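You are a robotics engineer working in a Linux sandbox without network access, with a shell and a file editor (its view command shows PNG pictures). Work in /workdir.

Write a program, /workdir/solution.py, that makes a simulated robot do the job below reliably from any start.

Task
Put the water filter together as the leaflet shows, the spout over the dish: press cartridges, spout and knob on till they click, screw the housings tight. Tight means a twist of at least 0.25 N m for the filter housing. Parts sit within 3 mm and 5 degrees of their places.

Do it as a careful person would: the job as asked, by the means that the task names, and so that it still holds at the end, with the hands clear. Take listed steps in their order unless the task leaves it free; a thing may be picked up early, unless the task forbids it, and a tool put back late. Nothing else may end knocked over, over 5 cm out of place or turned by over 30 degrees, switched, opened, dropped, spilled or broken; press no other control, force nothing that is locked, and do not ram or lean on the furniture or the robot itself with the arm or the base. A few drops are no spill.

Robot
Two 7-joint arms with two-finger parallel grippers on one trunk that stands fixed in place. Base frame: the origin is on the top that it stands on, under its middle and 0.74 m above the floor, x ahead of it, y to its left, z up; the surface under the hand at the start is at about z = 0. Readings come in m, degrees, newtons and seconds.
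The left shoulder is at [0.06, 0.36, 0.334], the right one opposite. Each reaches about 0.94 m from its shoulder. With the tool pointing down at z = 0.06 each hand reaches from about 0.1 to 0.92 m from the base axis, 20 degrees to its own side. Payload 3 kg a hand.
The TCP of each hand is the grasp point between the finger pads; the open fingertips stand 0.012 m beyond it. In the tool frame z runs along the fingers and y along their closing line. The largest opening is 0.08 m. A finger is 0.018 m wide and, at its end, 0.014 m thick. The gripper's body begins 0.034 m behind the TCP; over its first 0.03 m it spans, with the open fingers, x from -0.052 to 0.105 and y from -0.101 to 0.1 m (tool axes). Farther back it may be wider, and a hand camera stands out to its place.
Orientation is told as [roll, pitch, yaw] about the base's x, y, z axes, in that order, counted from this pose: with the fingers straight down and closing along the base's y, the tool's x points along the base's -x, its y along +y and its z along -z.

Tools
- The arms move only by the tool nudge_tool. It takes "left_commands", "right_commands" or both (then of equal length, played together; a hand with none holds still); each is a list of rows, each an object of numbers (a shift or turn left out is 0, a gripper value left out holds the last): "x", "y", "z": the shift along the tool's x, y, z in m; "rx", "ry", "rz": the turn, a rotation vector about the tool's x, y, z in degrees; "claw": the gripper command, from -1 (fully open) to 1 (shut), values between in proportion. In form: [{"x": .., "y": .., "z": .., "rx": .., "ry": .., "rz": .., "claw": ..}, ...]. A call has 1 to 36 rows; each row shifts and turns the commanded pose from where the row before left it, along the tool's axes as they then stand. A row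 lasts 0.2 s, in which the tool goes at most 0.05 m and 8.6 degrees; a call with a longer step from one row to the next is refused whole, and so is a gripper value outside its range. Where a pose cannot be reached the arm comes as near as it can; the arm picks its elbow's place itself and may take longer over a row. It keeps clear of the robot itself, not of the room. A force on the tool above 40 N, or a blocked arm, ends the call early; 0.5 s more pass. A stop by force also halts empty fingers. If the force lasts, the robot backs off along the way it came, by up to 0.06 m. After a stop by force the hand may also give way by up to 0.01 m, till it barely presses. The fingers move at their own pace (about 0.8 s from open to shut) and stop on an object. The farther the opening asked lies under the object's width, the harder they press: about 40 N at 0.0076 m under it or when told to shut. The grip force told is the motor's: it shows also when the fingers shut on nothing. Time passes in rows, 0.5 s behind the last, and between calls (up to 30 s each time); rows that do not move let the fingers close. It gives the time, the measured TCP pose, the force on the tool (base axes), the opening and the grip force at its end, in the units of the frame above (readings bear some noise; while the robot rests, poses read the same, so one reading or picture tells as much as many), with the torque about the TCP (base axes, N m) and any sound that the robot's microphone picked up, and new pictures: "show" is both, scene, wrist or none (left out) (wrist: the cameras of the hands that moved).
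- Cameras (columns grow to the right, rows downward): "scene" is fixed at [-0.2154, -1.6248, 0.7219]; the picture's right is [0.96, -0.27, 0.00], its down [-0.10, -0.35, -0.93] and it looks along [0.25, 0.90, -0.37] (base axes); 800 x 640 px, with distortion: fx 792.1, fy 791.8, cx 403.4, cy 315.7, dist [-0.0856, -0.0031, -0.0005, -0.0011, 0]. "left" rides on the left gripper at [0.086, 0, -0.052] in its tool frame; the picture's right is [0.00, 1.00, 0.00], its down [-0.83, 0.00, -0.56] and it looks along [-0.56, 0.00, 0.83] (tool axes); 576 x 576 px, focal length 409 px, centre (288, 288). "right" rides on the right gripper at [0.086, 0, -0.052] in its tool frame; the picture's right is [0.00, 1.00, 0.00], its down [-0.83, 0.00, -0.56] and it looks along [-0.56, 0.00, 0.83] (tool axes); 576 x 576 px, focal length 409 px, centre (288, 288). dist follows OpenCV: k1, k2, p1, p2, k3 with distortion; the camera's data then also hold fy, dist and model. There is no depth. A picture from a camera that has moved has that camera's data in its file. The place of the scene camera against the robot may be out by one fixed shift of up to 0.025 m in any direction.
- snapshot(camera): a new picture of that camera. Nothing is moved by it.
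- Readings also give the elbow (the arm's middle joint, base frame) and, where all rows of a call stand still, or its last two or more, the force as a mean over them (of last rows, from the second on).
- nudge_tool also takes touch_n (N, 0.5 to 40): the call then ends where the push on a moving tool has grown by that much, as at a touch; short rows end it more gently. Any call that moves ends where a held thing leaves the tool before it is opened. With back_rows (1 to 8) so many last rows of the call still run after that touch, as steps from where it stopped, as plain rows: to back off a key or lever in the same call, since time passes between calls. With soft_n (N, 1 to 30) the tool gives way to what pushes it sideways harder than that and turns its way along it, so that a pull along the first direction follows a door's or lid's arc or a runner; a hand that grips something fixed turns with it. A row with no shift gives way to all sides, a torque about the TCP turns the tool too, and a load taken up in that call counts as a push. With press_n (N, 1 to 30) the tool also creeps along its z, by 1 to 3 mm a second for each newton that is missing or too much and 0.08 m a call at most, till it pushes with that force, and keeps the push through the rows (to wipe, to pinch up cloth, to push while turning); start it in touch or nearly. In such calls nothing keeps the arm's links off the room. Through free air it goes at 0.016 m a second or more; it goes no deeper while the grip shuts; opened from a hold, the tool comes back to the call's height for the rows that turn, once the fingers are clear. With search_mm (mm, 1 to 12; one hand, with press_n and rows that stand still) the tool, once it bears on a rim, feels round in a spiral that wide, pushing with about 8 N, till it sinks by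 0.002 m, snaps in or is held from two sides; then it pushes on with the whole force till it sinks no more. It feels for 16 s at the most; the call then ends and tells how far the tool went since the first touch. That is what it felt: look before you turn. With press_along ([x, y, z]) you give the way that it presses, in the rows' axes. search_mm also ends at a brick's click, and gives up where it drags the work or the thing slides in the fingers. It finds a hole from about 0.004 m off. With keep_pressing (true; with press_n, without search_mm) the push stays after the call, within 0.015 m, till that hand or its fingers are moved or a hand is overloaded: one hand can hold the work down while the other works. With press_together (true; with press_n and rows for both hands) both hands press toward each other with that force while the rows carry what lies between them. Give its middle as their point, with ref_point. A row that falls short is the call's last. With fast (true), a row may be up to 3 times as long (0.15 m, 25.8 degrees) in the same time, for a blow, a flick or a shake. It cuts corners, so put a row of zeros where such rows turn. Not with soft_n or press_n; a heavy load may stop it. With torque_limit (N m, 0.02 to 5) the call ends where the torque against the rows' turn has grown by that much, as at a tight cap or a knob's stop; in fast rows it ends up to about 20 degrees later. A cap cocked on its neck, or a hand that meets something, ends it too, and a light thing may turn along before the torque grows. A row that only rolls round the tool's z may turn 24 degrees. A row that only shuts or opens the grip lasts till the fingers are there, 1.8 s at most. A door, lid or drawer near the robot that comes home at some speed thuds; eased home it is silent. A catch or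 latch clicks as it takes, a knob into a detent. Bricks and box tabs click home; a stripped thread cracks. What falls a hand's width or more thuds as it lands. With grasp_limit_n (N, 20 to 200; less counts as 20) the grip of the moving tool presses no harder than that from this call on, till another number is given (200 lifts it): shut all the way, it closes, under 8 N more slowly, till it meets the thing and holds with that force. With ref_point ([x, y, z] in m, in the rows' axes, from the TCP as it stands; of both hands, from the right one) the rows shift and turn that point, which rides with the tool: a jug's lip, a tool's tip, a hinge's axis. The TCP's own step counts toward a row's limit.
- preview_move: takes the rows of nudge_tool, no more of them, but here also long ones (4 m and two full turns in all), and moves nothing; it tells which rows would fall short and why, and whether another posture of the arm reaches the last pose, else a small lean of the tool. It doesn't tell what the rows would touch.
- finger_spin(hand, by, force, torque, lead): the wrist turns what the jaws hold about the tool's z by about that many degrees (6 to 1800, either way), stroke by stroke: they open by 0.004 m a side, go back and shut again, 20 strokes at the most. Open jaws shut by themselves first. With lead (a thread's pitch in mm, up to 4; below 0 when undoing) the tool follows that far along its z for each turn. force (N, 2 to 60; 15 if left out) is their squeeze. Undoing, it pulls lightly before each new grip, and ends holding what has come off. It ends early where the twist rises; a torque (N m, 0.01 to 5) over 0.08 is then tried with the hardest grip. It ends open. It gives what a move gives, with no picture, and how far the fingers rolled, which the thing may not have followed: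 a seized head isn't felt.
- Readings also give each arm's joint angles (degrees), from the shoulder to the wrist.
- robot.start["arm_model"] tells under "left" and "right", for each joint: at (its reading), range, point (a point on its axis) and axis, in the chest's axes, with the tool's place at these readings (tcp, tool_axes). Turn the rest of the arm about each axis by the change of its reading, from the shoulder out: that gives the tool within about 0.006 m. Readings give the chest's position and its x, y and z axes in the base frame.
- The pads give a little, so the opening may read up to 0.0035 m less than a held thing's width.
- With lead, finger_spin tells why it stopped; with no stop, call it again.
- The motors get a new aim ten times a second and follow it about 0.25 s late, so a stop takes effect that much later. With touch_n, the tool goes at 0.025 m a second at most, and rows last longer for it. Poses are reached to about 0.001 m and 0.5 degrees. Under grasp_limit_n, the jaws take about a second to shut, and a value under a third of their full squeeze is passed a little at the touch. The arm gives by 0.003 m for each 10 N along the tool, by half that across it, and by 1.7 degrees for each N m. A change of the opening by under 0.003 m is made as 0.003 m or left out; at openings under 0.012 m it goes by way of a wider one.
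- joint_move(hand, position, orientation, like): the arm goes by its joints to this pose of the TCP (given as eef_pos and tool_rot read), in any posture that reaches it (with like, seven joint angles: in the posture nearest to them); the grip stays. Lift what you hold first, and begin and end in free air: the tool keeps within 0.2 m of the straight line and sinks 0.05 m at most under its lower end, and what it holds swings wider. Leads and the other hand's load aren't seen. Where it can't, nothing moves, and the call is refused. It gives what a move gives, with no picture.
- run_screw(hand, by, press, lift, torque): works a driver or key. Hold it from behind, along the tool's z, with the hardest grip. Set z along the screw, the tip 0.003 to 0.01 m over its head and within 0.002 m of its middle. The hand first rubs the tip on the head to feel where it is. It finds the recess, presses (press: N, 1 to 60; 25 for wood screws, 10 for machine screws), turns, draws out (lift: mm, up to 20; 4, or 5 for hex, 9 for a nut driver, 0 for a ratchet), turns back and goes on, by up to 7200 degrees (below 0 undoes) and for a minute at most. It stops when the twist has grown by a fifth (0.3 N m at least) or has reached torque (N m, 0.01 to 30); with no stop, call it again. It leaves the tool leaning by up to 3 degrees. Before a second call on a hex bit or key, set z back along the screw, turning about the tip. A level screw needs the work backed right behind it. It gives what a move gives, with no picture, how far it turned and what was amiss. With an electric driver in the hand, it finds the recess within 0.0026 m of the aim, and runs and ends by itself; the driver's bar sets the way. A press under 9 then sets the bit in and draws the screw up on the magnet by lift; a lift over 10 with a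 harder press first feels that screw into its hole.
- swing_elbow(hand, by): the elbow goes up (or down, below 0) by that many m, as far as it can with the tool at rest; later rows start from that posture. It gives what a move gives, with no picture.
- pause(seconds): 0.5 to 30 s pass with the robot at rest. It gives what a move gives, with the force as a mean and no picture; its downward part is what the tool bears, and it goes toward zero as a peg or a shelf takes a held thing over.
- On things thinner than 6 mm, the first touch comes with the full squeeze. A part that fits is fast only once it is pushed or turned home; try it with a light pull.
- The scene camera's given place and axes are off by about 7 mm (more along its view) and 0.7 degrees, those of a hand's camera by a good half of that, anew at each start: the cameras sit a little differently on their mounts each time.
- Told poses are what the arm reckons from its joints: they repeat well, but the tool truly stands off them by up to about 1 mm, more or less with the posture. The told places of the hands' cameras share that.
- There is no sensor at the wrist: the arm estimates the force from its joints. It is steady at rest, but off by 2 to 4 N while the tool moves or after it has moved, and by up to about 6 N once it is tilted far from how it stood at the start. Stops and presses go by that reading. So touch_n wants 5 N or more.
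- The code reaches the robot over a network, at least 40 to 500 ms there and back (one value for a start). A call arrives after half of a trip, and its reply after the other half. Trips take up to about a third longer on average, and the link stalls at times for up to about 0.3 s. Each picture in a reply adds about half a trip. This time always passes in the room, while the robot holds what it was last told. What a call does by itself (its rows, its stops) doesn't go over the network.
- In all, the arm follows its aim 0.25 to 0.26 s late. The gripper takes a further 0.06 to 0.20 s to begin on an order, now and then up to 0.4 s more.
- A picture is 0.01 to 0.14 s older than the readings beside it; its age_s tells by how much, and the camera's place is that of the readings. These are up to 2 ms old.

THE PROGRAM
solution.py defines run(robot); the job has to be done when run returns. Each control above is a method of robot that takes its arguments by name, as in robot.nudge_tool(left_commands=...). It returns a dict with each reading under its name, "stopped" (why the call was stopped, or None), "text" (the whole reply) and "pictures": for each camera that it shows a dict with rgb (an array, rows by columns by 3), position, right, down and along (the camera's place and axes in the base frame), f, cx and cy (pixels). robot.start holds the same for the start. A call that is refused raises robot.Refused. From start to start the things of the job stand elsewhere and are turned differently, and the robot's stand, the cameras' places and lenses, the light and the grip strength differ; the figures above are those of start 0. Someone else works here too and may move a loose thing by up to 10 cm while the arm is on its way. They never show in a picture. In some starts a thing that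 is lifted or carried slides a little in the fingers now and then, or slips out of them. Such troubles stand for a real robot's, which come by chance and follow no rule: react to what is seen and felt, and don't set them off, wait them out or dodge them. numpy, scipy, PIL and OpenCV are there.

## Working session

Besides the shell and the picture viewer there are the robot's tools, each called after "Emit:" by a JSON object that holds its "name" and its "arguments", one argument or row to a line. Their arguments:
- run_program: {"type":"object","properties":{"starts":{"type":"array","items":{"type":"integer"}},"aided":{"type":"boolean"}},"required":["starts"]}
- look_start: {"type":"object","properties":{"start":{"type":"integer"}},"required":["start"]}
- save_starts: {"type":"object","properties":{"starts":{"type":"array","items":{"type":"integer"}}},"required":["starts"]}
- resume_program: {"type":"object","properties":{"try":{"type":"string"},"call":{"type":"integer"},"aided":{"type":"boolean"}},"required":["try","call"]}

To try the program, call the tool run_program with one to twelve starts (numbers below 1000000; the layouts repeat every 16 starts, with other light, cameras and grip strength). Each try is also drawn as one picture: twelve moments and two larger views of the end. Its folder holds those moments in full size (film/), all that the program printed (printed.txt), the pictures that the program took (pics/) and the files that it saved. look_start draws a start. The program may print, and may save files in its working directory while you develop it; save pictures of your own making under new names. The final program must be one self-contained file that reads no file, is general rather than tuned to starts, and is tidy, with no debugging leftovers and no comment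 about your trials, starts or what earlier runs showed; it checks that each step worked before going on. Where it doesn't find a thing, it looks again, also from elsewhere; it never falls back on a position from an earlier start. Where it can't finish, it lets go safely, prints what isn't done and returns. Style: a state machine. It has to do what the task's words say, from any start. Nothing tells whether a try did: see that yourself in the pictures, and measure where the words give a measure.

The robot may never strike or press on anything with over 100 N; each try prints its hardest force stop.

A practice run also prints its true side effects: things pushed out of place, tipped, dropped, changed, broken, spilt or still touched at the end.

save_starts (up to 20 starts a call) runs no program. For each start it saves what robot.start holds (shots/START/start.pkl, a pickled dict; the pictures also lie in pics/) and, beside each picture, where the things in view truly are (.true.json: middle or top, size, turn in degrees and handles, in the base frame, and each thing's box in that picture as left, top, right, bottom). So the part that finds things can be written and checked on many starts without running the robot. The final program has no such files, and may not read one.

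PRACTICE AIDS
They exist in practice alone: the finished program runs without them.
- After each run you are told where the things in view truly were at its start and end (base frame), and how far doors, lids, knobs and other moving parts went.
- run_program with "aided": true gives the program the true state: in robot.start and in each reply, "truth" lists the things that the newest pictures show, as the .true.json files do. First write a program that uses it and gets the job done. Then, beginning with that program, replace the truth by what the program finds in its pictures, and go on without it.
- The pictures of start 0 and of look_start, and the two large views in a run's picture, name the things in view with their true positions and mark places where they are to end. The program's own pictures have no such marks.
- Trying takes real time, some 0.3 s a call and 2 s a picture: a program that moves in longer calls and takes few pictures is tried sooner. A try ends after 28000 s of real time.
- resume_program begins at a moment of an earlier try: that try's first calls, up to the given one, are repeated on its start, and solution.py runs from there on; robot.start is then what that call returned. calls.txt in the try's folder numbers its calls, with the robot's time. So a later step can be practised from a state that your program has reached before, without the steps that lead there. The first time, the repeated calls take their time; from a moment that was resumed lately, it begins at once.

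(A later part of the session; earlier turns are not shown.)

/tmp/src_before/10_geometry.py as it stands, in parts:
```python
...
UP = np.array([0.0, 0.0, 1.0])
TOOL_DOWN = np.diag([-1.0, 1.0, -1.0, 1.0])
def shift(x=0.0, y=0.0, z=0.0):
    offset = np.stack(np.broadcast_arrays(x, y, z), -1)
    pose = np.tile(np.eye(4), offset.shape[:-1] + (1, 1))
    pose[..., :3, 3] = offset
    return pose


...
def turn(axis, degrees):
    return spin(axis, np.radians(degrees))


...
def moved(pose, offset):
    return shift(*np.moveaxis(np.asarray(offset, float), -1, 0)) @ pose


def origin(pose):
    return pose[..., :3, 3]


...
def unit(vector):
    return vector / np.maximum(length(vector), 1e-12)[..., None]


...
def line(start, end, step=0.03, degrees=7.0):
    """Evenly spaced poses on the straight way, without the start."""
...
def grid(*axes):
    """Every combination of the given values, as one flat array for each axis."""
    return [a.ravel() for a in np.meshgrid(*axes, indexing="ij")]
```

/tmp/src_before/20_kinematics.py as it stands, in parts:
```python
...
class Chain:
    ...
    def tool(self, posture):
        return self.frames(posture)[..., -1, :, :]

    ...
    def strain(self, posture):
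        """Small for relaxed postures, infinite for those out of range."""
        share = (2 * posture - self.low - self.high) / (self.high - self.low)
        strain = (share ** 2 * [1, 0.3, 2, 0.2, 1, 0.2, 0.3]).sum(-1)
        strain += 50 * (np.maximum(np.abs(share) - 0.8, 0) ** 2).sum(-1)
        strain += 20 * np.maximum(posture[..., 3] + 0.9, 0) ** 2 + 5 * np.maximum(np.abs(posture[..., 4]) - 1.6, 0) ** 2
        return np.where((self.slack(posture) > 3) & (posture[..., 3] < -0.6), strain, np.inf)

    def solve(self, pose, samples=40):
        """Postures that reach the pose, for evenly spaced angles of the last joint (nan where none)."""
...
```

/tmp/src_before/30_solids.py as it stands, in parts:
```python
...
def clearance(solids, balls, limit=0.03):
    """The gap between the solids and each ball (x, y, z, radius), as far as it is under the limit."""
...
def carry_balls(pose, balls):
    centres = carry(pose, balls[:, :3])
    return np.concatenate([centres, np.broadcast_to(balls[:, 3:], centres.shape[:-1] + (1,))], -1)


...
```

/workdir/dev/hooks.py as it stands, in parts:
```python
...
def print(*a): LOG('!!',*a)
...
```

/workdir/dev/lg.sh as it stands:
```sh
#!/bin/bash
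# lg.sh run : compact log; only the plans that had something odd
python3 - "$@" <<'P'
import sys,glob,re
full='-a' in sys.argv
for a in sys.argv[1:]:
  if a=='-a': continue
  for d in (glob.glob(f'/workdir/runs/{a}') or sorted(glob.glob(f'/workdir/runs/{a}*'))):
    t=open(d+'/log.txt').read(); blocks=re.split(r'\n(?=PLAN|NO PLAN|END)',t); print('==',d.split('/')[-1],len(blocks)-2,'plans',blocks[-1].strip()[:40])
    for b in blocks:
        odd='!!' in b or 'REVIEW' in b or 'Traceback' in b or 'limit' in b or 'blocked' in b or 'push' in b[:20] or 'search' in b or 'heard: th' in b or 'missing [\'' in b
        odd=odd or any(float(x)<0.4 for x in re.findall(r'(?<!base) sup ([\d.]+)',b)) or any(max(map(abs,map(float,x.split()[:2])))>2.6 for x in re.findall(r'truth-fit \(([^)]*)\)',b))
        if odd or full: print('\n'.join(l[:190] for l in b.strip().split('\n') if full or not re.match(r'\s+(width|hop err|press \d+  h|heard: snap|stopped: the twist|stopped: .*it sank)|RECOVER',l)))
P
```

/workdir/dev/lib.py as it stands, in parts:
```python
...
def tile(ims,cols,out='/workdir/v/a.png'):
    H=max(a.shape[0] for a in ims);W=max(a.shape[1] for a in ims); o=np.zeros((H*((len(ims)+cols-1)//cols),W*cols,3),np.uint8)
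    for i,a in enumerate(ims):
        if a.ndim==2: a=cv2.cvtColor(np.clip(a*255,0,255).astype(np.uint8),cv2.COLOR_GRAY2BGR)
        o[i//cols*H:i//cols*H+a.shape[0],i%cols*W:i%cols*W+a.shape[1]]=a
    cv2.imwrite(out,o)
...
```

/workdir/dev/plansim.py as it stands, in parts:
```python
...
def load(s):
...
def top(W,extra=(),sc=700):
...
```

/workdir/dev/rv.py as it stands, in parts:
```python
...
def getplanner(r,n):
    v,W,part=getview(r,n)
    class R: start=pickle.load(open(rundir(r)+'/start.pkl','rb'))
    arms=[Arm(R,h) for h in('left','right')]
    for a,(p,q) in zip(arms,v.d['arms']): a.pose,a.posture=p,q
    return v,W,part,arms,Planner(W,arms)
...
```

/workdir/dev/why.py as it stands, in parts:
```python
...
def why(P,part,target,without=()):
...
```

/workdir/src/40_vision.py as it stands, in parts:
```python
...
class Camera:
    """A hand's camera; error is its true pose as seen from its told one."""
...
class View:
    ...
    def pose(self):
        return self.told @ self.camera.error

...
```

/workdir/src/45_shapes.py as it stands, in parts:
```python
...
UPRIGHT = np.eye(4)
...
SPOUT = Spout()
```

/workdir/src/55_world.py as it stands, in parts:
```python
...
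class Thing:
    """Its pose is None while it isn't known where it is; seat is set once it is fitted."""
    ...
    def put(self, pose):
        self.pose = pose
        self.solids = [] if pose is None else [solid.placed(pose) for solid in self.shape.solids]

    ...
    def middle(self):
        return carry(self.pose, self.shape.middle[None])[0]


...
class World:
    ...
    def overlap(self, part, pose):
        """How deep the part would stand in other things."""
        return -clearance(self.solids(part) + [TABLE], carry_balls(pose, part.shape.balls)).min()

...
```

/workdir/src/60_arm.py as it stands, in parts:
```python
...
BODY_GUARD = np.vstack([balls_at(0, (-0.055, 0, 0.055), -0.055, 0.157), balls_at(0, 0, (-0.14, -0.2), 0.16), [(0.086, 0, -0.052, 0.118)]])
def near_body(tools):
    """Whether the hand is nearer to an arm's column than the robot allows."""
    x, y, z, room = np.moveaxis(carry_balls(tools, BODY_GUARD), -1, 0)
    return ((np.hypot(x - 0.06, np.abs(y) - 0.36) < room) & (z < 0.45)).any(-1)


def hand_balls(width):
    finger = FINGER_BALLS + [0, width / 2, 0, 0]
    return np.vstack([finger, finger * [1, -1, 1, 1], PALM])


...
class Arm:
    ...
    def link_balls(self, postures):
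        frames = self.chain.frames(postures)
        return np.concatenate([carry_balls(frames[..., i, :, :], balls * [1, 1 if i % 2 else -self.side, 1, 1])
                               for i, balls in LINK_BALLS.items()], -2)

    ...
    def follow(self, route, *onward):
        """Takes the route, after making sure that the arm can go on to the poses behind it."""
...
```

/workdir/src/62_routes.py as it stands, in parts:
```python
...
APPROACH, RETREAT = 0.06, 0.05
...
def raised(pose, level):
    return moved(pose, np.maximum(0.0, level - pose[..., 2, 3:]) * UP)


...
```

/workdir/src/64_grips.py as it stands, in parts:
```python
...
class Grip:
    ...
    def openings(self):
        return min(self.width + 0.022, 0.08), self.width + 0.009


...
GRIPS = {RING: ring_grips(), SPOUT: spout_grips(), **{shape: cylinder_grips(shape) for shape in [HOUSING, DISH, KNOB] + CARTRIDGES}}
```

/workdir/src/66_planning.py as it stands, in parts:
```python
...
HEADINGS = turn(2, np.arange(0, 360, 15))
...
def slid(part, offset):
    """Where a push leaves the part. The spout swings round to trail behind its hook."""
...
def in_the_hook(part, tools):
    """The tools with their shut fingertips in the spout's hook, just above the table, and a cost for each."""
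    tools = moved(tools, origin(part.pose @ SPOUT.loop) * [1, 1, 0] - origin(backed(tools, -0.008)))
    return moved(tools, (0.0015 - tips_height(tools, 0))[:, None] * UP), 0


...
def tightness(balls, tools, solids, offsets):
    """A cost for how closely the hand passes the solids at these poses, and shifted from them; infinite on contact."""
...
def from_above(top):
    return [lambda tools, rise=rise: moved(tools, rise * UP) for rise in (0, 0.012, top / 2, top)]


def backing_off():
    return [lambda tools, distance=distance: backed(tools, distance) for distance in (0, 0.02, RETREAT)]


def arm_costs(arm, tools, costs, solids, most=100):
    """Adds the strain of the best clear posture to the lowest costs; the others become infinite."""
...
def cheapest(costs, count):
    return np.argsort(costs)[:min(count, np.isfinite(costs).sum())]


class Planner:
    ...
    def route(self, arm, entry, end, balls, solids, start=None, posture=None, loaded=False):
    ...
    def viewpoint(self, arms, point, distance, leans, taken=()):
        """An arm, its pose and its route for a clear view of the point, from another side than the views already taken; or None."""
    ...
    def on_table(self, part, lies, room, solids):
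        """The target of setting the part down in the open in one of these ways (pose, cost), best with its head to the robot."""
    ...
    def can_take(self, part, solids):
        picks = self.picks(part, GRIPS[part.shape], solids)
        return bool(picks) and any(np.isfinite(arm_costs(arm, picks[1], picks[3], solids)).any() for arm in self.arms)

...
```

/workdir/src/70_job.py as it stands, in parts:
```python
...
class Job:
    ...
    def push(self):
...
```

View /workdir/v/a.png

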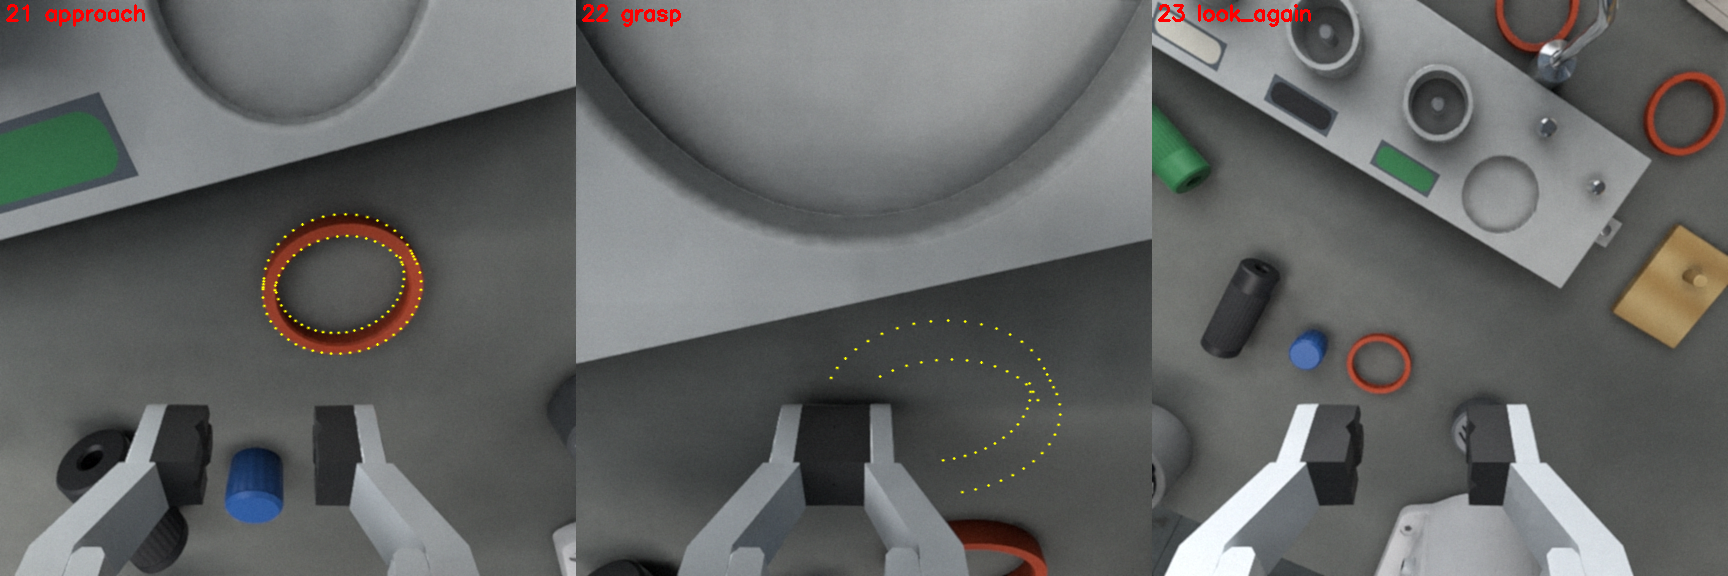

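Emit:
{"name": "run_program", "arguments": {
  "starts": [13,14,15,41,33,36],
  "aided": true
}}

```text
start 13: the program ran to its end; ended at 1424 s after 572 calls; force stops 3, the hardest at 40 N; side effects: none; picture: runs/030_start13/film.png
truly, at the start (base frame, m): seal ring middle [0.507, 0.211, 0.004], turned -77.0 degrees; seal ring middle [0.297, 0.099, 0.004], turned 76.0 degrees; sediment cartridge middle [0.555, 0.42, 0.017], turned 142.0 degrees; filter housing middle [0.432, 0.523, 0.028], turned 95.0 degrees; carbon cartridge middle [0.386, 0.407, 0.017], turned -136.0 degrees; filter housing middle [0.268, 0.349, 0.028], turned 136.0 degrees; mineral cartridge middle [0.199, 0.471, 0.017], turned -137.0 degrees; filter housing middle [0.289, 0.215, 0.028], turned 82.0 degrees; spout middle [0.479, -0.229, 0.015], turned -124.0 degrees; tap knob middle [0.546, -0.135, 0.013], turned -99.0 degrees; leaflet middle [0.669, 0.14, 0.133], turned -90.0 degrees; spout rest middle [0.47, -0.179, 0.014], turned -90.0 degrees
truly, at the end (base frame, m): seal ring middle [0.419, 0.185, 0.034], turned -70.0 degrees; seal ring middle [0.419, 0.27, 0.034], turned -92.0 degrees; seal ring middle [0.418, 0.1, 0.034], turned 76.0 degrees; drip dish middle [0.39, 0.027, 0.032], turned 175.0 degrees; filter housing middle [0.418, 0.185, 0.087], turned 24.0 degrees; filter housing middle [0.418, 0.1, 0.087], turned 138.0 degrees; filter housing middle [0.418, 0.27, 0.087], turned -109.0 degrees; spout middle [0.421, 0.028, 0.105], turned -90.0 degrees; tap knob middle [0.43, -0.028, 0.043], turned -157.0 degrees
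setbacks 4 open 0

start 14: the program ran to its end; ended at 271 s after 115 calls; force stops 0; side effects: none; picture: runs/030_start14/film.png
truly, at the start (base frame, m): seal ring middle [0.187, 0.276, 0.004], turned 7.0 degrees; seal ring middle [0.21, -0.338, 0.004], turned -98.0 degrees; seal ring middle [0.315, 0.009, 0.004], turned -175.0 degrees; drip dish middle [0.421, -0.495, 0.01], turned -106.0 degrees; sediment cartridge middle [0.382, 0.325, 0.017], turned 67.0 degrees; filter housing middle [0.185, -0.068, 0.028], turned 7.0 degrees; carbon cartridge middle [0.173, 0.039, 0.017], turned -134.0 degrees; filter housing middle [0.303, 0.196, 0.028], turned -27.0 degrees; mineral cartridge middle [0.324, 0.101, 0.017], turned 64.0 degrees; filter housing middle [0.52, 0.139, 0.028], turned 160.0 degrees; spout middle [0.179, -0.192, 0.009], turned 69.0 degrees; tap knob middle [0.274, -0.072, 0.013], turned 140.0 degrees; leaflet middle [0.586, -0.154, 0.133], turned -97.0 degrees; spout rest middle [0.4, -0.35, 0.014], turned -90.0 degrees
truly, at the end (base frame, m): seal ring middle [0.188, 0.277, 0.004], turned 7.0 degrees; seal ring middle [0.418, -0.101, 0.034], turned -94.0 degrees; seal ring middle [0.418, -0.016, 0.034], turned -173.0 degrees; drip dish middle [0.421, -0.495, 0.01], turned -106.0 degrees; sediment cartridge middle [0.382, 0.325, 0.017], turned 67.0 degrees; filter housing middle [0.185, -0.068, 0.028], turned 7.0 degrees; carbon cartridge middle [0.173, 0.039, 0.017], turned -134.0 degrees; filter housing middle [0.303, 0.196, 0.028], turned -27.0 degrees; mineral cartridge middle [0.324, 0.101, 0.017], turned 64.0 degrees; filter housing middle [0.52, 0.139, 0.028], turned 160.0 degrees; spout middle [0.179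, -0.192, 0.009], turned 69.0 degrees; tap knob middle [0.274, -0.072, 0.013], turned 140.0 degrees
CRASH [:, 2]]
              ~~~~~~~~~~^^^^^^^^^^^^^^^^^^^^^^^^^^^^^^^^^^^^^
  File "solution.py", line 768, in layer
    self.layers[name, height] = np.pad(total[..., 0] / (total[..., 1] + 0.1), self.border)
                                       ~~~~~^^^^^^^^
TypeError: 'int' object is not subscriptable

setbacks 1 open 10

start 15: the program ran to its end; ended at 1324 s after 566 calls; force stops 0; side effects: none; picture: runs/030_start15/film.png
truly, at the start (base frame, m): seal ring middle [0.3, -0.075, 0.004], turned -16.0 degrees; seal ring middle [0.217, 0.167, 0.004], turned 130.0 degrees; seal ring middle [0.238, -0.329, 0.004], turned -137.0 degrees; drip dish middle [0.33, -0.47, 0.01], turned 25.0 degrees; sediment cartridge middle [0.299, 0.055, 0.017], turned -76.0 degrees; filter housing middle [0.304, 0.282, 0.028], turned -177.0 degrees; carbon cartridge middle [0.545, 0.37, 0.017], turned -66.0 degrees; mineral cartridge middle [0.162, 0.028, 0.017], turned -88.0 degrees; filter housing middle [0.428, 0.283, 0.028], turned 120.0 degrees; spout middle [0.313, -0.147, 0.015], turned -95.0 degrees; tap knob middle [0.504, -0.132, 0.013], turned 19.0 degrees; leaflet middle [0.655, -0.027, 0.133], turned -87.0 degrees; spout rest middle [0.4, -0.35, 0.014], turned -90.0 degrees
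truly, at the end (base frame, m): seal ring middle [0.418, -0.014, 0.034], turned -19.0 degrees; seal ring middle [0.417, 0.07, 0.034], turned 130.0 degrees; seal ring middle [0.418, -0.1, 0.034], turned -138.0 degrees; drip dish middle [0.389, -0.171, 0.032], turned -20.0 degrees; filter housing middle [0.418, 0.07, 0.087], turned -123.0 degrees; filter housing middle [0.418, -0.1, 0.087], turned -119.0 degrees; filter housing middle [0.418, -0.015, 0.087], turned -149.0 degrees; spout middle [0.421, -0.172, 0.105], turned -90.0 degrees; tap knob middle [0.43, -0.228, 0.043], turned -25.0 degrees
setbacks 2 open 0

start 41: the program ran to its end; ended at 417 s after 213 calls; force stops 1, the hardest at 40 N; side effects: wf housing2 is still touched; picture: runs/030_start41/film.png
truly, at the start (base frame, m): seal ring middle [0.5, 0.154, 0.004], turned 32.0 degrees; seal ring middle [0.498, -0.078, 0.004], turned 168.0 degrees; drip dish middle [0.302, -0.369, 0.01], turned -4.0 degrees; sediment cartridge middle [0.282, 0.008, 0.017], turned -120.0 degrees; filter housing middle [0.36, 0.161, 0.028], turned -171.0 degrees; filter housing middle [0.498, 0.305, 0.028], turned 169.0 degrees; filter housing middle [0.189, 0.255, 0.028], turned -108.0 degrees; spout middle [0.512, -0.007, 0.014], turned 77.0 degrees; tap knob middle [0.44, -0.448, 0.013], turned 105.0 degrees; leaflet middle [0.669, -0.06, 0.133], turned -90.0 degrees
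truly, at the end (base frame, m): seal ring middle [0.418, 0.071, 0.034], turned 23.0 degrees; seal ring middle [0.418, -0.016, 0.034], turned 155.0 degrees; seal ring middle [0.418, -0.1, 0.034], turned 176.0 degrees; drip dish middle [0.302, -0.369, 0.01], turned -4.0 degrees; sediment cartridge middle [0.418, 0.07, 0.073], turned -60.0 degrees; filter housing middle [0.36, 0.161, 0.028], turned -171.0 degrees; carbon cartridge middle [0.268, 0.339, 0.017], turned 155.0 degrees; filter housing middle [0.498, 0.305, 0.028], turned 169.0 degrees; mineral cartridge middle [0.167, 0.103, 0.017], turned 147.0 degrees; filter housing middle [0.153, 0.246, 0.028], turned 166.0 degrees; spout middle [0.586, -0.421, 0.009], turned 106.0 degrees; tap knob middle [0.44, -0.448, 0.013], turned 105.0 degrees; tea basket middle [0.3, 0.85, 0.031], turned -90.0 degrees
CRASH [:, 2]]
              ~~~~~~~~~~^^^^^^^^^^^^^^^^^^^^^^^^^^^^^^^^^^^^^
  File "solution.py", line 768, in layer
    self.layers[name, height] = np.pad(total[..., 0] / (total[..., 1] + 0.1), self.border)
                                       ~~~~~^^^^^^^^
TypeError: 'int' object is not subscriptable

setbacks 2 open 8

start 33: the program ran to its end; ended at 1442 s after 565 calls; force stops 0; side effects: none; picture: runs/030_start33/film.png
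truly, at the start (base frame, m): seal ring middle [0.292, 0.124, 0.004], turned 83.0 degrees; seal ring middle [0.157, 0.012, 0.004], turned -34.0 degrees; drip dish middle [0.188, -0.243, 0.01], turned -17.0 degrees; sediment cartridge middle [0.362, 0.441, 0.017], turned -44.0 degrees; filter housing middle [0.539, 0.434, 0.028], turned 37.0 degrees; carbon cartridge middle [0.532, 0.186, 0.017], turned 49.0 degrees; filter housing middle [0.231, 0.337, 0.028], turned -122.0 degrees; mineral cartridge middle [0.513, 0.118, 0.017], turned -173.0 degrees; filter housing middle [0.407, 0.317, 0.028], turned 147.0 degrees; spout middle [0.441, -0.259, 0.016], turned 103.0 degrees; tap knob middle [0.274, 0.018, 0.013], turned 118.0 degrees; leaflet middle [0.669, 0.04, 0.133], turned -90.0 degrees
truly, at the end (base frame, m): seal ring middle [0.418, 0.085, 0.034], turned 85.0 degrees; seal ring middle [0.418, 0.171, 0.034], turned 0.0 degrees; seal ring middle [0.417, 0.0, 0.034], turned -33.0 degrees; drip dish middle [0.389, -0.073, 0.032], turned -136.0 degrees; filter housing middle [0.418, 0.0, 0.087], turned 82.0 degrees; filter housing middle [0.418, 0.085, 0.087], turned 177.0 degrees; filter housing middle [0.418, 0.17, 0.087], turned -121.0 degrees; spout middle [0.421, -0.072, 0.105], turned -90.0 degrees; tap knob middle [0.43, -0.128, 0.043], turned 44.0 degrees
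setbacks 1 open 0

start 36: the program ran to its end; ended at 1692 s after 695 calls; force stops 2, the hardest at 40 N; side effects: none; picture: runs/030_start36/film.png
truly, at the start (base frame, m): seal ring middle [0.455, 0.068, 0.004], turned 106.0 degrees; seal ring middle [0.185, 0.001, 0.004], turned -14.0 degrees; seal ring middle [0.076, -0.098, 0.004], turned -83.0 degrees; drip dish middle [0.197, -0.262, 0.01], turned -144.0 degrees; sediment cartridge middle [0.055, 0.145, 0.017], turned 159.0 degrees; filter housing middle [0.509, 0.282, 0.028], turned -11.0 degrees; carbon cartridge middle [0.368, 0.273, 0.017], turned 86.0 degrees; filter housing middle [0.242, 0.378, 0.028], turned -42.0 degrees; mineral cartridge middle [0.215, 0.109, 0.017], turned -16.0 degrees; filter housing middle [0.254, 0.257, 0.028], turned 151.0 degrees; spout middle [0.071, -0.201, 0.009], turned -19.0 degrees; tap knob middle [0.259, -0.062, 0.013], turned 118.0 degrees; leaflet middle [0.621, -0.026, 0.133], turned -88.0 degrees
truly, at the end (base frame, m): seal ring middle [0.367, 0.035, 0.034], turned 109.0 degrees; seal ring middle [0.367, -0.051, 0.034], turned -18.0 degrees; seal ring middle [0.368, 0.12, 0.034], turned -84.0 degrees; drip dish middle [0.339, -0.123, 0.032], turned 139.0 degrees; filter housing middle [0.368, 0.12, 0.087], turned -146.0 degrees; filter housing middle [0.368, -0.05, 0.087], turned -163.0 degrees; filter housing middle [0.368, 0.035, 0.087], turned -131.0 degrees; spout middle [0.071, -0.201, 0.009], turned -19.0 degrees; tap knob middle [0.259, -0.062, 0.013], turned 118.0 degrees
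setbacks 9 open 2
```

```bash
cd /workdir; for s in 14 41 36; do bash dev/lg.sh 030_start$s | cut -c1-200 | grep -v "seatfit\|^  File\|^    [a-z~^ ]"; done
```

```text
== 030_start14 3 plans END clock 270 real 199
PLAN 229s right seal ring at [0.187 0.276 0.008] grip z18 tilt 12 -> seat
   v27 appro d(1.8 -0.6 -0.0) turn 0 sup 0.63 truth-fit (-1.6 0.4 -4.0)
!! Setback: the seal ring isn't in the fingers
   (v28 in grasp)
LOOK_AGAIN
Traceback (most recent call last):
TypeError: 'int' object is not subscriptable
== 030_start41 8 plans END clock 417 real 289
PLAN 301s left white cartridge at [ 0.25  -0.05   0.042] grip z52 tilt 0 -> seat
   v36 appro d(-0.7 -0.2 -0.0) turn 0 sup 0.63 truth-fit (0.8 0.4 0.5)
   v37 fit white d(0.6 0.3 -0.8) rot[0 0 0] sup 0.86 truth-fit (0.1 0.8 -0.5)
   v37 fit base d(-0.3 -0.7 0.2) rot[0 0 0] sup 0.99 
   feel off (-0.3 0.3 15.5)
   stopped: stopped in row 8 (left hand): the force on the tool passed its limit at 40 N (the readings are from after the stop); the commanded pose is now the measured one
PLAN 333s right black cartridge at [0.327 0.352 0.017] grip z55 tilt 60 -> up
   v39 appro d(0.1 -0.1 0.0) turn 0 sup 0.00 truth-fit (-58.8 -12.7 -0.1)
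!! Setback: the black cartridge isn't where it was
   (v40 in approach)
LOOK_AGAIN
PLAN 381s right housing at [0.19  0.256 0.028] grip z16 tilt 105 -> lie
   v44 appro d(-0.2 -0.6 0.0) turn 0 sup 0.87 truth-fit (-0.3 -0.1 -0.2)
   stopped: stopped in row 6 (right hand): the held thing left the tool; the commanded pose is now the measured one
!! Setback: stopped in row 6 (right hand): the held thing left the tool; the commanded pose is now the measured one
   (v45 in grasp)
LOOK_AGAIN
Traceback (most recent call last):
TypeError: 'int' object is not subscriptable
== 030_start36 28 plans END clock 1692 real 1275
PLAN 233s right green cartridge at [0.215 0.108 0.017] grip z55 tilt 75 -> up
   v30 appro d(-0.6 0.1 -0.0) turn 0 sup 0.87 truth-fit (0.2 0.5 -0.1)
   stopped: stopped in row 6 (right hand): the held thing left the tool; the commanded pose is now the measured one
!! Setback: stopped in row 6 (right hand): the held thing left the tool; the commanded pose is now the measured one
   (v31 in grasp)
LOOK_AGAIN
PLAN 383s left green cartridge at [0.51  0.44  0.043] grip z52 tilt 0 -> seat
   v41 appro d(-0.0 -0.9 -0.0) turn 0 sup 0.81 truth-fit (0.0 0.1 0.5)
   v42 fit green d(-0.4 -0.1 -0.4) rot[0 0 0] sup 0.97 truth-fit (0.0 0.6 -0.3)
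   feel off (0.4 -0.8 12.7)
   stopped: stopped in row 5 (left hand): the force on the tool passed its limit at 40 N (the readings are from after the stop); the commanded pose is now the measured one
PLAN 469s left black cartridge at [0.369 0.273 0.017] grip z30 tilt 60 -> up
   v47 appro d(-0.6 0.8 0.0) turn 0 sup 0.83 truth-fit (0.0 -0.5 -0.1)
   stopped: stopped in row 6 (left hand): the held thing left the tool; the commanded pose is now the measured one
!! Setback: stopped in row 6 (left hand): the held thing left the tool; the commanded pose is now the measured one
   (v48 in grasp)
LOOK_AGAIN
!! Setback: it found no way there; nothing moved
   (v51 in look_again)
SURVEY
   orient housi -0.61
SURVEYED ['white', 'black', 'green'] missing [] base (360.6 -20.6 -0.0) ['(1.6 3.1 -4.3)', '(1.0 0.8 0.7)']
PLAN 646s left black cartridge at [0.41  0.319 0.042] grip z52 tilt 0 -> seat
   v69 appro d(-0.2 0.3 0.0) turn 0 sup 0.85 truth-fit (-1.1 0.9 0.5)
   v70 fit black d(0.5 0.0 -0.3) rot[ 0 -1  0] sup 0.87 truth-fit (-1.3 1.0 -0.4)
   feel off (0.3 -0.5 7.5)
   stopped: stopped in row 5 (left hand): the force on the tool passed its limit at 40 N (the readings are from after the stop); the commanded pose is now the measured one
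PLAN 686s right white cartridge at [0.055 0.145 0.017] grip z55 tilt 105 -> lie
!! hop off 9.0
   v72 appro d(-0.1 0.2 -0.0) turn 0 sup 0.88 truth-fit (0.2 -0.0 -0.1)
   v73 fit white d(-0.8 0.2 2.3) rot[0 0 0] sup 0.94 truth-fit (1.3 -0.9 1.2)
   feel off (-1.0 0.5 4.5)
   v74 check d(-0.6 -2.0 -0.0) turn 0 sup 0.88 truth-fit (-0.4 0.6 -0.1)
PLAN 1171s right housing at [0.243 0.378 0.028] grip z16 tilt 105 -> lie
!! Setback: it found no way there; nothing moved
   (v93 in approach)
PLAN 1183s right housing at [0.243 0.378 0.028] grip z16 tilt 120 -> lie
   v94 appro d(-0.4 0.1 0.0) turn 0 sup 0.92 truth-fit (-0.4 -0.0 -0.2)
   stopped: stopped in row 6 (right hand): the held thing left the tool; the commanded pose is now the measured one
!! Setback: stopped in row 6 (right hand): the held thing left the tool; the commanded pose is now the measured one
   (v95 in grasp)
LOOK_AGAIN
NO PLAN
!! Setback: there is no way to the spout
   (v111 in choose)
SURVEY
SURVEYED ['white', 'black', 'green'] missing [] base (360.6 -20.6 -0.0) ['(1.6 3.1 -4.3)', '(1.0 0.8 0.7)']
NO PLAN
!! Setback: there is no way to the spout
   (v126 in choose)
SURVEY
SURVEYED ['white', 'black', 'green'] missing [] base (360.6 -20.6 -0.0) ['(1.6 3.1 -4.3)', '(1.0 0.8 0.7)']
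NO PLAN
!! Setback: there is no way to the spout
   (v141 in choose)
SURVEY
SURVEYED ['white', 'black', 'green'] missing [] base (360.6 -20.6 -0.0) ['(1.6 3.1 -4.3)', '(1.0 0.8 0.7)']
NO PLAN
!! Setback: there is no way to the spout
   (v156 in choose)
LEAVE
!! Not done: a spout isn't fitted.
!! Not done: a knob isn't fitted.
```

```bash
cd /workdir; cat dev/why.py; cat dev/plansim.py | head -70; python3 dev/rv.py 030_start14 27 28 030_start36:111 >/dev/null
```

```text
import sys; sys.path.insert(0,'/workdir/dev')
from plansim import *
def why(P,part,target,without=()):
    sol=P.solids(part,*without); grips=[g for g in GRIPS[part.shape] if g.fits or not target.seat]
    pk=P.picks(part,grips,sol)
    if not pk: print('  no picks'); return
    for a in P.arms:
        c=arm_costs(a,pk[1],pk[3],sol,250); out=[]
        for i in sorted(set(pk[0][np.isfinite(c)])):
            g=grips[i]; pl=P.placings(a,part,g.tool,g,target,sol); cc=np.where(pk[0]==i,c,np.inf); k=cc.argmin()
            rt=P.route(a,moved(pk[1][k],APPROACH*UP),pk[1][k],hand_balls(pk[2][k]),sol+part.solids) if np.isfinite(pl).any() else 0
            out.append('%.0f/%d f%.1f p%.1f %s'%(g.tool[2,3]*1000,round(math.degrees(math.acos(-g.tool[2,2]))),cc[k],pl.min(),'' if rt==0 else 'R' if rt else 'noR'))
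        print('  ',a.hand,len(pk[0]),' | '.join(out[:10]))
if __name__=='__main__':
    ims=[]
    for s in sys.argv[1:]:
        W,arms,P=stuck(int(s)+16); ims.append(top(W,sc=600))
        for part in W.due():
            print(s,part.shape.name,part.middle.round(3),part.pose[:3,2].round(2),'overlap %.4f'%W.overlap(part,part.pose))
            T=P.at_seat(W.seats_for(part)[0]) if upright(part.pose) else P.on_table(part,[(UPRIGHT,0)],0.065,P.solids(part))
            why(P,part,T)
    tile(ims,2)
import sys; sys.path.insert(0,'/workdir/dev')
from lib import *
import time,pickle
class R: pass
def load(s):
    shots,start,truth=survey(s); r=R(); r.start=start
    arms=[Arm(r,h) for h in('left','right')]
    for a in arms:
        a.pose=a.park; Q=a.chain.solve(a.park); a.posture=Q[a.chain.strain(Q).argmin()]
    W=World()
    for th,p in zip(W.things,pickle.load(open(f'/workdir/dev/world{s}.pkl','rb'))): th.put(p)
    t=[t for t in truth if 'dish' in t['name']][0]
    W.parts[-2].put(shift(*t['centre'][:2]))
    return W,arms,Planner(W,arms)
def dump(s,W,arms):
    pickle.dump(([(t.pose,None if t.seat is None else W.seats.index(t.seat),t.set_aside) for t in W.things],[(a.pose,a.posture) for a in arms]),open(f'/tmp/stuck{s}.pkl','wb'))
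def stuck(s):
    W,arms,P=load(s); T,A=pickle.load(open(f'/tmp/stuck{s}.pkl','rb'))
    for t,(p,k,n) in zip(W.things,T): t.put(p); t.seat=None if k is None else W.seats[k]; t.set_aside=n
    for a,(p,q) in zip(arms,A): a.pose,a.posture=p,q
    return W,arms,P
def top(W,extra=(),sc=700):
    im=np.full((int(0.9*sc),int(1.3*sc),3),255,np.uint8)
    px=lambda P: np.round(np.stack([(0.65-P[:,1])*sc,(0.8-P[:,0])*sc],-1)).astype(np.int32)
    for s in TRUNK: cv2.polylines(im,[cv2.convexHull(px(s.corners))],True,(150,150,150),1)
    col={'red':(0,0,255),'green':(0,160,0),'blue':(255,0,0),'white':(0,160,200),'black':(0,0,0),'busy':(128,0,128),'wood':(0,100,150)}
    for t in W.things:
        for s in t.solids: cv2.polylines(im,[cv2.convexHull(px(s.corners))],True,col[t.shape.cue],1,cv2.LINE_AA)
        if t in W.parts and t.pose is not None: cv2.circle(im,tuple(px(origin(t.pose)[None])[0]),2,(0,0,255),-1)
    for B in extra:
        for b,q in zip(B,px(B)): cv2.circle(im,tuple(q),max(1,int(b[3]*sc)),(0,140,255),1,cv2.LINE_AA)
    return im
def sim(s,verbose=False):
    W,arms,P=load(s); log=[]; t0=time.time(); worst=0
    def settle(a,posture,frm,to): a.posture=a.chain.follow(posture,line(frm,to,0.02))[-1]; a.pose=to
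    while W.open_seats() and len(log)<45:
        t=time.time(); plan=P.next_plan(); worst=max(worst,time.time()-t)
        if not plan: log.append('STUCK '+','.join(p.shape.name for p in W.due())); dump(s,W,arms); break
        a=plan.arm; part=plan.part; tag=a.hand[0].upper()+part.shape.name[:2]
        for o in arms:
            if o is not a and length(origin(o.pose)-origin(o.park))>0.05:
                rt=P.route(o,o.park,o.park,hand_balls(0.08),P.solids())
                if rt is None: log.append('NOPARK'); dump(s+100,W,arms); Q=o.chain.solve(o.park); o.posture=Q[o.chain.strain(Q).argmin()]
                else: o.posture=rt.posture
                o.pose=o.park
        if plan.route.hop is not None: tag+='^'
        if isinstance(plan,Push):
            part.put(slid(part,plan.offset-(0.016 if part.shape is SPOUT else 0.006)*unit(plan.offset))); part.set_aside+=1
            settle(a,plan.route.posture,plan.tool,moved(plan.tool,plan.offset+APPROACH*UP)); log.append(tag+'>push%.0f'%(length(plan.offset)*1000)); continue
        pick=plan.tool; settle(a,plan.route.posture,pick,moved(pick,APPROACH*UP))
        sol=P.solids(part); hold=plan.grip.tool
        found=P.carry_route(a,part,hold,plan.grip,plan.target,P.placings(a,part,hold,plan.grip,plan.target,sol),sol)
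        if not found: log.append(tag+' NOCARRY'); break
        place,rt=found
        if rt.hop is not None: tag+='~'
        settle(a,rt.posture,place@hold,backed(place@hold,0.05))
        was=upright(part.pose)
        if plan.target.seat: part.seat=plan.target.seat; part.put(W.seat_pose(part.seat)); tag+='!'
        else:
            part.put(place)
            if upright(place) and not was: tag+='|'
            else: tag+='>aside'; part.set_aside+=1
        if verbose: print(tag,'grip',origin(hold).round(3),'tilt',round(math.degrees(math.acos(-hold[2,2]))),'cost %.1f'%plan.grip.cost,'open %.3f'%plan.opening,'to',origin(place).round(2),'route %.1f %.1f'%(plan.route.cost,rt.cost),'top %.2f'%max(l[:,2,3].max() for l in rt.legs),'q',np.degrees(a.posture).round())
        log.append(tag)
    print(s-16,'%.0fs/%.0f'%(time.time()-t0,worst),len(log),' '.join(log),flush=True)
    return W,arms,P
if __name__=='__main__':
    v='-v' in sys.argv
    for s in [int(x) for x in sys.argv[1:] if x!='-v']: sim(s+16,v)
```

View /workdir/v/a.png

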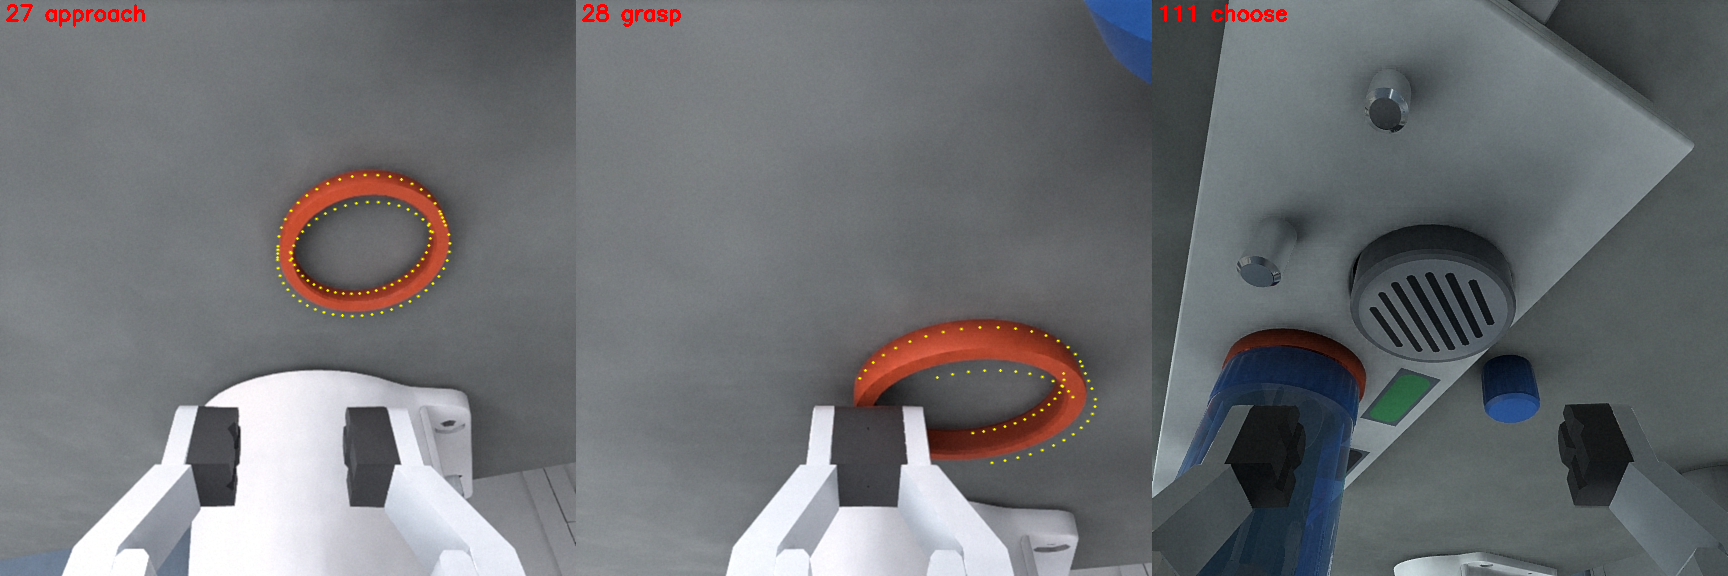

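```bash
cd /workdir; grep -n "TRUNK\b" -A4 src/45_shapes.py | head -20; cat > /tmp/d.py <<'P'
import sys; sys.path.insert(0,'/workdir/dev')
from rv import *
import why, plansim
v,W,part,arms,P=getplanner('030_start14',27)
print('ring',part.pose.round(4)[:3],'overlap flat',W.overlap(part,shift(*part.middle[:2])))
for r,n in (('030_start14',28),('030_start41',45)):
    v,W,part,arms,P=getplanner(r,n); a=arms[1]; pt=part.middle*[1,1,0]; part.put(None)
    up=raised(a.pose,min(a.pose[2,3]+APPROACH,0.25)); a.posture=a.chain.follow(a.posture,line(a.pose,up))[-1]; a.pose=up
    print(r,'near',near_body(a.pose),origin(a.pose).round(3),np.degrees(a.posture).round(),'vp',P.viewpoint(arms,pt,0.36,(17,34)) is not None)
    solids=P.solids()
    rotations = np.concatenate([HEADINGS[::2] @ turn(1, lean) @ TOOL_DOWN for lean in (17,34)]); cameras = rotations @ Camera.MOUNT
    eyes = pt - 0.36 * cameras[:, :3, 2]; tools = moved(rotations, eyes - origin(cameras))
    t=tightness(hand_balls(0.08) + [0, 0, 0, 0.015], tools, solids, backing_off())
    print(' tight',np.isfinite(t).sum(),'near',near_body(tools).sum(),[np.isfinite(arm_costs(b,tools,t,solids)).sum() for b in arms],'park',P.route(a,a.park,a.park,hand_balls(0.08),solids) is not None)
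v,W,part,arms,P=getplanner('030_start36',156)
sp=W.parts[-1]; print('spout',sp.middle.round(4),sp.pose[:3].round(3),[t['centre'] for t in v.d['truth'] or [] if t['name']=='spout'])
W0,_,_=plansim.load(20); print(W0.parts[-1].middle.round(4),W0.parts[-1].pose[:3].round(3))
why.why(P,sp,P.on_table(sp,[(UPRIGHT,0)],0.065,P.solids(sp))); print(P.push(sp) is not None)
tile([plansim.top(W)],1)
P
python3 /tmp/d.py
```

```text
14:TRUNK = [post(0, 0, 0, 0.04, 0.054), box((-0.11, 0.035), (-0.035, 0.035), (0.03, 0.125)),
15-         rod((-0.02, 0, 0.1), (-0.18, 0, 0.8), 0.04)]
16-for shoulder_y in (0.36, -0.36):
17:    TRUNK += [post(0.06, shoulder_y, 0, 0.14, 0.075), post(0.06, shoulder_y, 0.14, 0.22, 0.062),
18-              post(0.06, shoulder_y, 0.22, 0.40, 0.1), rod((0.06, shoulder_y, 0.32), (0.1, shoulder_y * 0.65, 0.32), 0.075),
19-              box((-0.1, 0.07), (shoulder_y - 0.1, shoulder_y + 0.1), (0, 0.015)),
20-              box((-0.09, 0.06), (shoulder_y - 0.08, shoulder_y + 0.08), (0, 0.1))]
21-
ring [[-0.7114 -0.7024 -0.0247  0.1869]
 [ 0.7025 -0.7117  0.0068  0.2761]
 [-0.0224 -0.0125  0.9997  0.004 ]] overlap flat -0.0
030_start14 near False [0.2   0.298 0.082] [ 42.  49.  39. -99. -28. 139. -62.] vp False
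 tight 0 near 19 [np.int64(0), np.int64(0)] park True
030_start41 near False [0.179 0.224 0.151] [  51.   21.   27. -129.   15.  164.   -9.] vp False
 tight 0 near 16 [np.int64(0), np.int64(0)] park True
spout [ 0.0716 -0.2028  0.0083] [[-0.762 -0.041  0.647  0.005]
 [-0.648  0.048 -0.76  -0.161]
 [ 0.    -0.998 -0.063  0.013]] [[0.071, -0.201, 0.009]]
[ 0.0712 -0.2007  0.0083] [[-0.764 -0.041  0.644  0.005]
 [-0.645  0.048 -0.762 -0.159]
 [ 0.    -0.998 -0.063  0.013]]
   left 4 
   right 4 
False
```

```bash
cd /workdir; cat > /tmp/d.py <<'P'
import sys; sys.path.insert(0,'/workdir/dev')
from rv import *
import why, plansim
v,W,part,arms,P=getplanner('030_start36',156)
sp=W.parts[-1]; sol=P.solids(sp); G=GRIPS[SPOUT]
for g in G:
    T=sp.pose@g.tool
    if T[2,2]>0.05: continue
    x,y,z,room=np.moveaxis(carry_balls(T,BODY_GUARD),-1,0); nb=(np.hypot(x-0.06,np.abs(y)-0.36)-room)
    gp=clearance(sol,carry_balls(T,hand_balls(g.openings[1])))
    Q=arms[0].chain.solve(T); st=arms[0].chain.strain(Q); ok=np.isfinite(st)
    lg=clearance(sol,arms[0].link_balls(Q[ok])).min(-1).max() if ok.any() else None
    if gp.min()>-0.0005 and g.cost<1.5 or nb.min()>-0.01: print('z%.0f t%.0f'%(g.tool[2,3]*1000,math.degrees(math.acos(-g.tool[2,2]))),T[:3,0].round(1),'guard %.3f b%d'%(nb.min(),nb.argmin()),'gap %.4f b%d'%(gp.min(),gp.argmin()),'strain %.1f'%st.min(),lg)
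P
python3 /tmp/d.py; sed -n 1,60p src/45_shapes.py | cut -c1-170
```

```text
z20 t90 [-0.6  0.8  0.1] guard 0.010 b0 gap -0.0219 b57 strain 0.5 0.003379574533908407
z20 t90 [ 0.6 -0.8 -0.1] guard -0.001 b5 gap -0.0219 b57 strain 0.4 0.002346037290876339
z20 t110 [-0.6  0.7 -0.3] guard 0.028 b0 gap 0.0009 b3 strain 0.8 -0.01720807360835571
z20 t110 [-0.6  0.7 -0.3] guard 0.028 b0 gap 0.0012 b3 strain 0.8 -0.017154413270546308
z20 t110 [ 0.6 -0.7  0.3] guard 0.014 b5 gap 0.0009 b12 strain 0.6 -0.009389030962304347
z20 t110 [ 0.6 -0.7  0.3] guard 0.014 b5 gap 0.0012 b12 strain 0.6 -0.009335370624495194
# ---------------------------------------------------------------------------
# The things on the table. A part's frame lies in the middle of the end that
# goes down when it is fitted, with z up along its axis.
# ---------------------------------------------------------------------------
DECK, NECK_TOP = 0.030, 0.0525
NECKS = [(0.008, y) for y in (0.140, 0.055, -0.030)]
LABELS = [(-0.041, y) for _, y in NECKS]
RECESS, SPOUT_POST, KNOB_POST = (-0.021, -0.102), (0.034, -0.102), (0.020, -0.158)
UPRIGHT = np.eye(4)
MIXES = {"red": (1, -0.5, -0.5), "green": (-0.5, 1, -0.5), "blue": (-1, 0, 1), "wood": (1, 0, -1),
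         "white": GREY, "black": tuple(-share for share in GREY), "busy": GREY}

TABLE = box((-1, 2), (-2, 2), (-1, 0))
TRUNK = [post(0, 0, 0, 0.04, 0.054), box((-0.11, 0.035), (-0.035, 0.035), (0.03, 0.125)),
         rod((-0.02, 0, 0.1), (-0.18, 0, 0.8), 0.04)]
for shoulder_y in (0.36, -0.36):
    TRUNK += [post(0.06, shoulder_y, 0, 0.14, 0.075), post(0.06, shoulder_y, 0.14, 0.22, 0.062),
              post(0.06, shoulder_y, 0.22, 0.40, 0.1), rod((0.06, shoulder_y, 0.32), (0.1, shoulder_y * 0.65, 0.32), 0.075),
              box((-0.1, 0.07), (shoulder_y - 0.1, shoulder_y + 0.1), (0, 0.015)),
              box((-0.09, 0.06), (shoulder_y - 0.08, shoulder_y + 0.08), (0, 0.1))]


def rectangle(x, y, z, half_x, half_y):
    return [(x + i * half_x, y + j * half_y, z) for i, j in ((-1, -1), (1, -1), (1, 1), (-1, 1))]


def chamfered(radius, height, foot, head):
    """The profile of a cylinder whose rims are cut back by so much."""
    return [(0, 0), (radius - foot, 0), (radius, foot), (radius, height - head), (radius - head, height), (0, height)]


class Shape:
    """What a thing looks like: its colour cue, its solids and the ways it can lie (pose, headings)."""

    def __init__(self, name, cue, solids, lies):
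        self.name, self.cue, self.solids, self.lies = name, cue, solids, lies
        self.mix, self.signed, self.shiny = MIXES[cue], cue not in ("busy", "white"), False
        self.contrast, self.tolerance = 6 if cue in ("black", "busy") else 10, 0.0006
        corners = np.vstack([solid.corners for solid in solids])
        self.middle = (corners.min(0) + corners.max(0)) / 2

    def creases(self, eye):
        """The lines in view that lie within the outline."""
        return []


class Fixture(Shape):
    """A shape whose outline is a fixed set of lines."""

    def __init__(self, name, cue, solids, headings, lines, inside, outside):
        super().__init__(name, cue, solids, [(UPRIGHT, headings)])
        self.signed, self.lines = False, joined(lines)
        self.inside, self.outside = joined(inside)[0], joined(outside)[0]

    def probes(self, lie):
        """Points that bear the shape's cue, and points round it that don't."""
        return self.inside, self.outside

    def outline(self, eye):
        return self.lines
```

View /workdir/v/a.png

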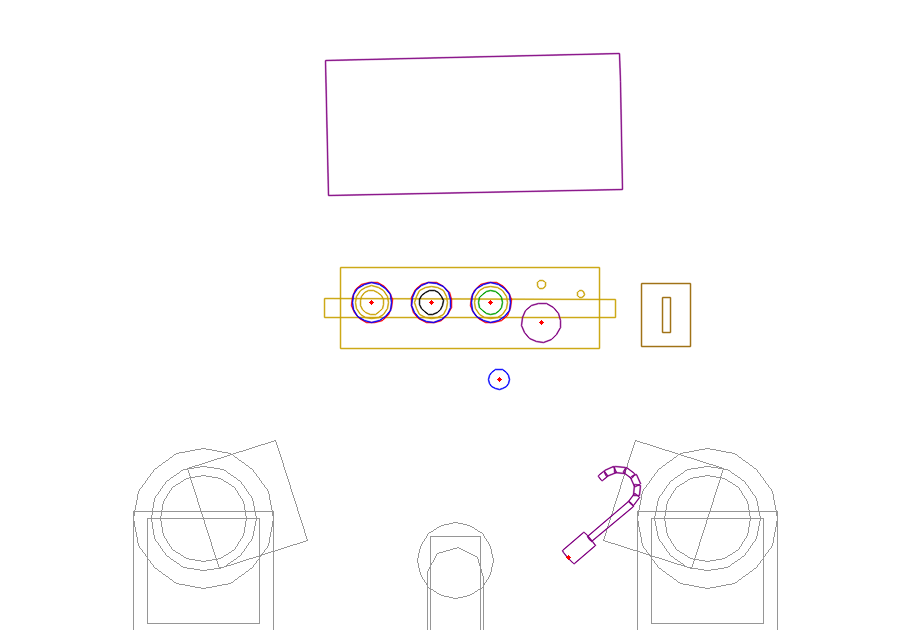

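```bash
cd /workdir; cat > /tmp/d.py <<'P'
import sys; sys.path.insert(0,'/workdir/dev')
from rv import *
import why, plansim
v,W,part,arms,P=getplanner('030_start36',156)
sp=W.parts[-1]; sol=P.solids(sp)
lean, azimuth, roll = grid((15, 30, 42, 52, 60,68), np.arange(0, 360, 11.25), np.arange(0, 360, 22.5))
tools = turn(2, azimuth) @ turn(1, lean) @ turn(2, roll) @ TOOL_DOWN
tools,_=in_the_hook(sp,tools)
t=tightness(hand_balls(0), tools, sol + sp.solids, from_above(APPROACH)); nb=near_body(tools)
print(len(t),np.isfinite(t).sum(),(~nb).sum(),(np.isfinite(t)&~nb).sum())
for a in arms:
    c=arm_costs(a,tools,t,sol,400); print(a.hand,[(int(lean[i]),int(azimuth[i]),int(roll[i]),round(c[i],1)) for i in cheapest(c,14)])
probe=Thing(SPOUT); axis=unit(sp.pose[:3,2]*[1,1,0])
for way in HEADINGS[::2,:3,0]:
    if way@axis>-0.1:
        out=''
        for d in np.arange(0.03,0.3,0.02):
            probe.put(slid(sp,d*way)); b=clearance(sol, carry_balls(moved(probe.pose, 0.004 * UP), SPOUT.balls)).min() < -0.004
            out+='B' if b else 'x' if probe.middle[0]<0.08 else 'T' if P.can_take(probe,sol) else '.'
        print(way.round(2),out)
P
python3 /tmp/d.py
```

```text
3072 71 379 12
left [(30, 33, 225, np.float64(0.5)), (30, 33, 202, np.float64(0.6)), (30, 45, 202, np.float64(0.6)), (30, 56, 202, np.float64(0.6)), (30, 67, 202, np.float64(0.6)), (52, 33, 0, np.float64(0.9)), (30, 78, 157, np.float64(1.1)), (52, 45, 0, np.float64(1.1)), (52, 56, 0, np.float64(1.4)), (42, 67, 337, np.float64(2.0)), (52, 67, 0, np.float64(4.4)), (42, 78, 22, np.float64(5.1))]
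right [(52, 67, 0, np.float64(1.2)), (52, 56, 0, np.float64(1.3)), (52, 45, 0, np.float64(1.4)), (52, 33, 0, np.float64(1.6))]
[1. 0. 0.] ...TTTTTTBBBBB
[0.87 0.5  0.  ] ..TTTTTTTBBBBB
[-0.5  -0.87  0.  ] BBBBBBBBBBBBBB
[-0. -1.  0.] xBBBBBBBBBBBBB
[ 0.5  -0.87  0.  ] T..BBBBBBBB...
[ 0.87 -0.5   0.  ] ......TT.TTTTT
```

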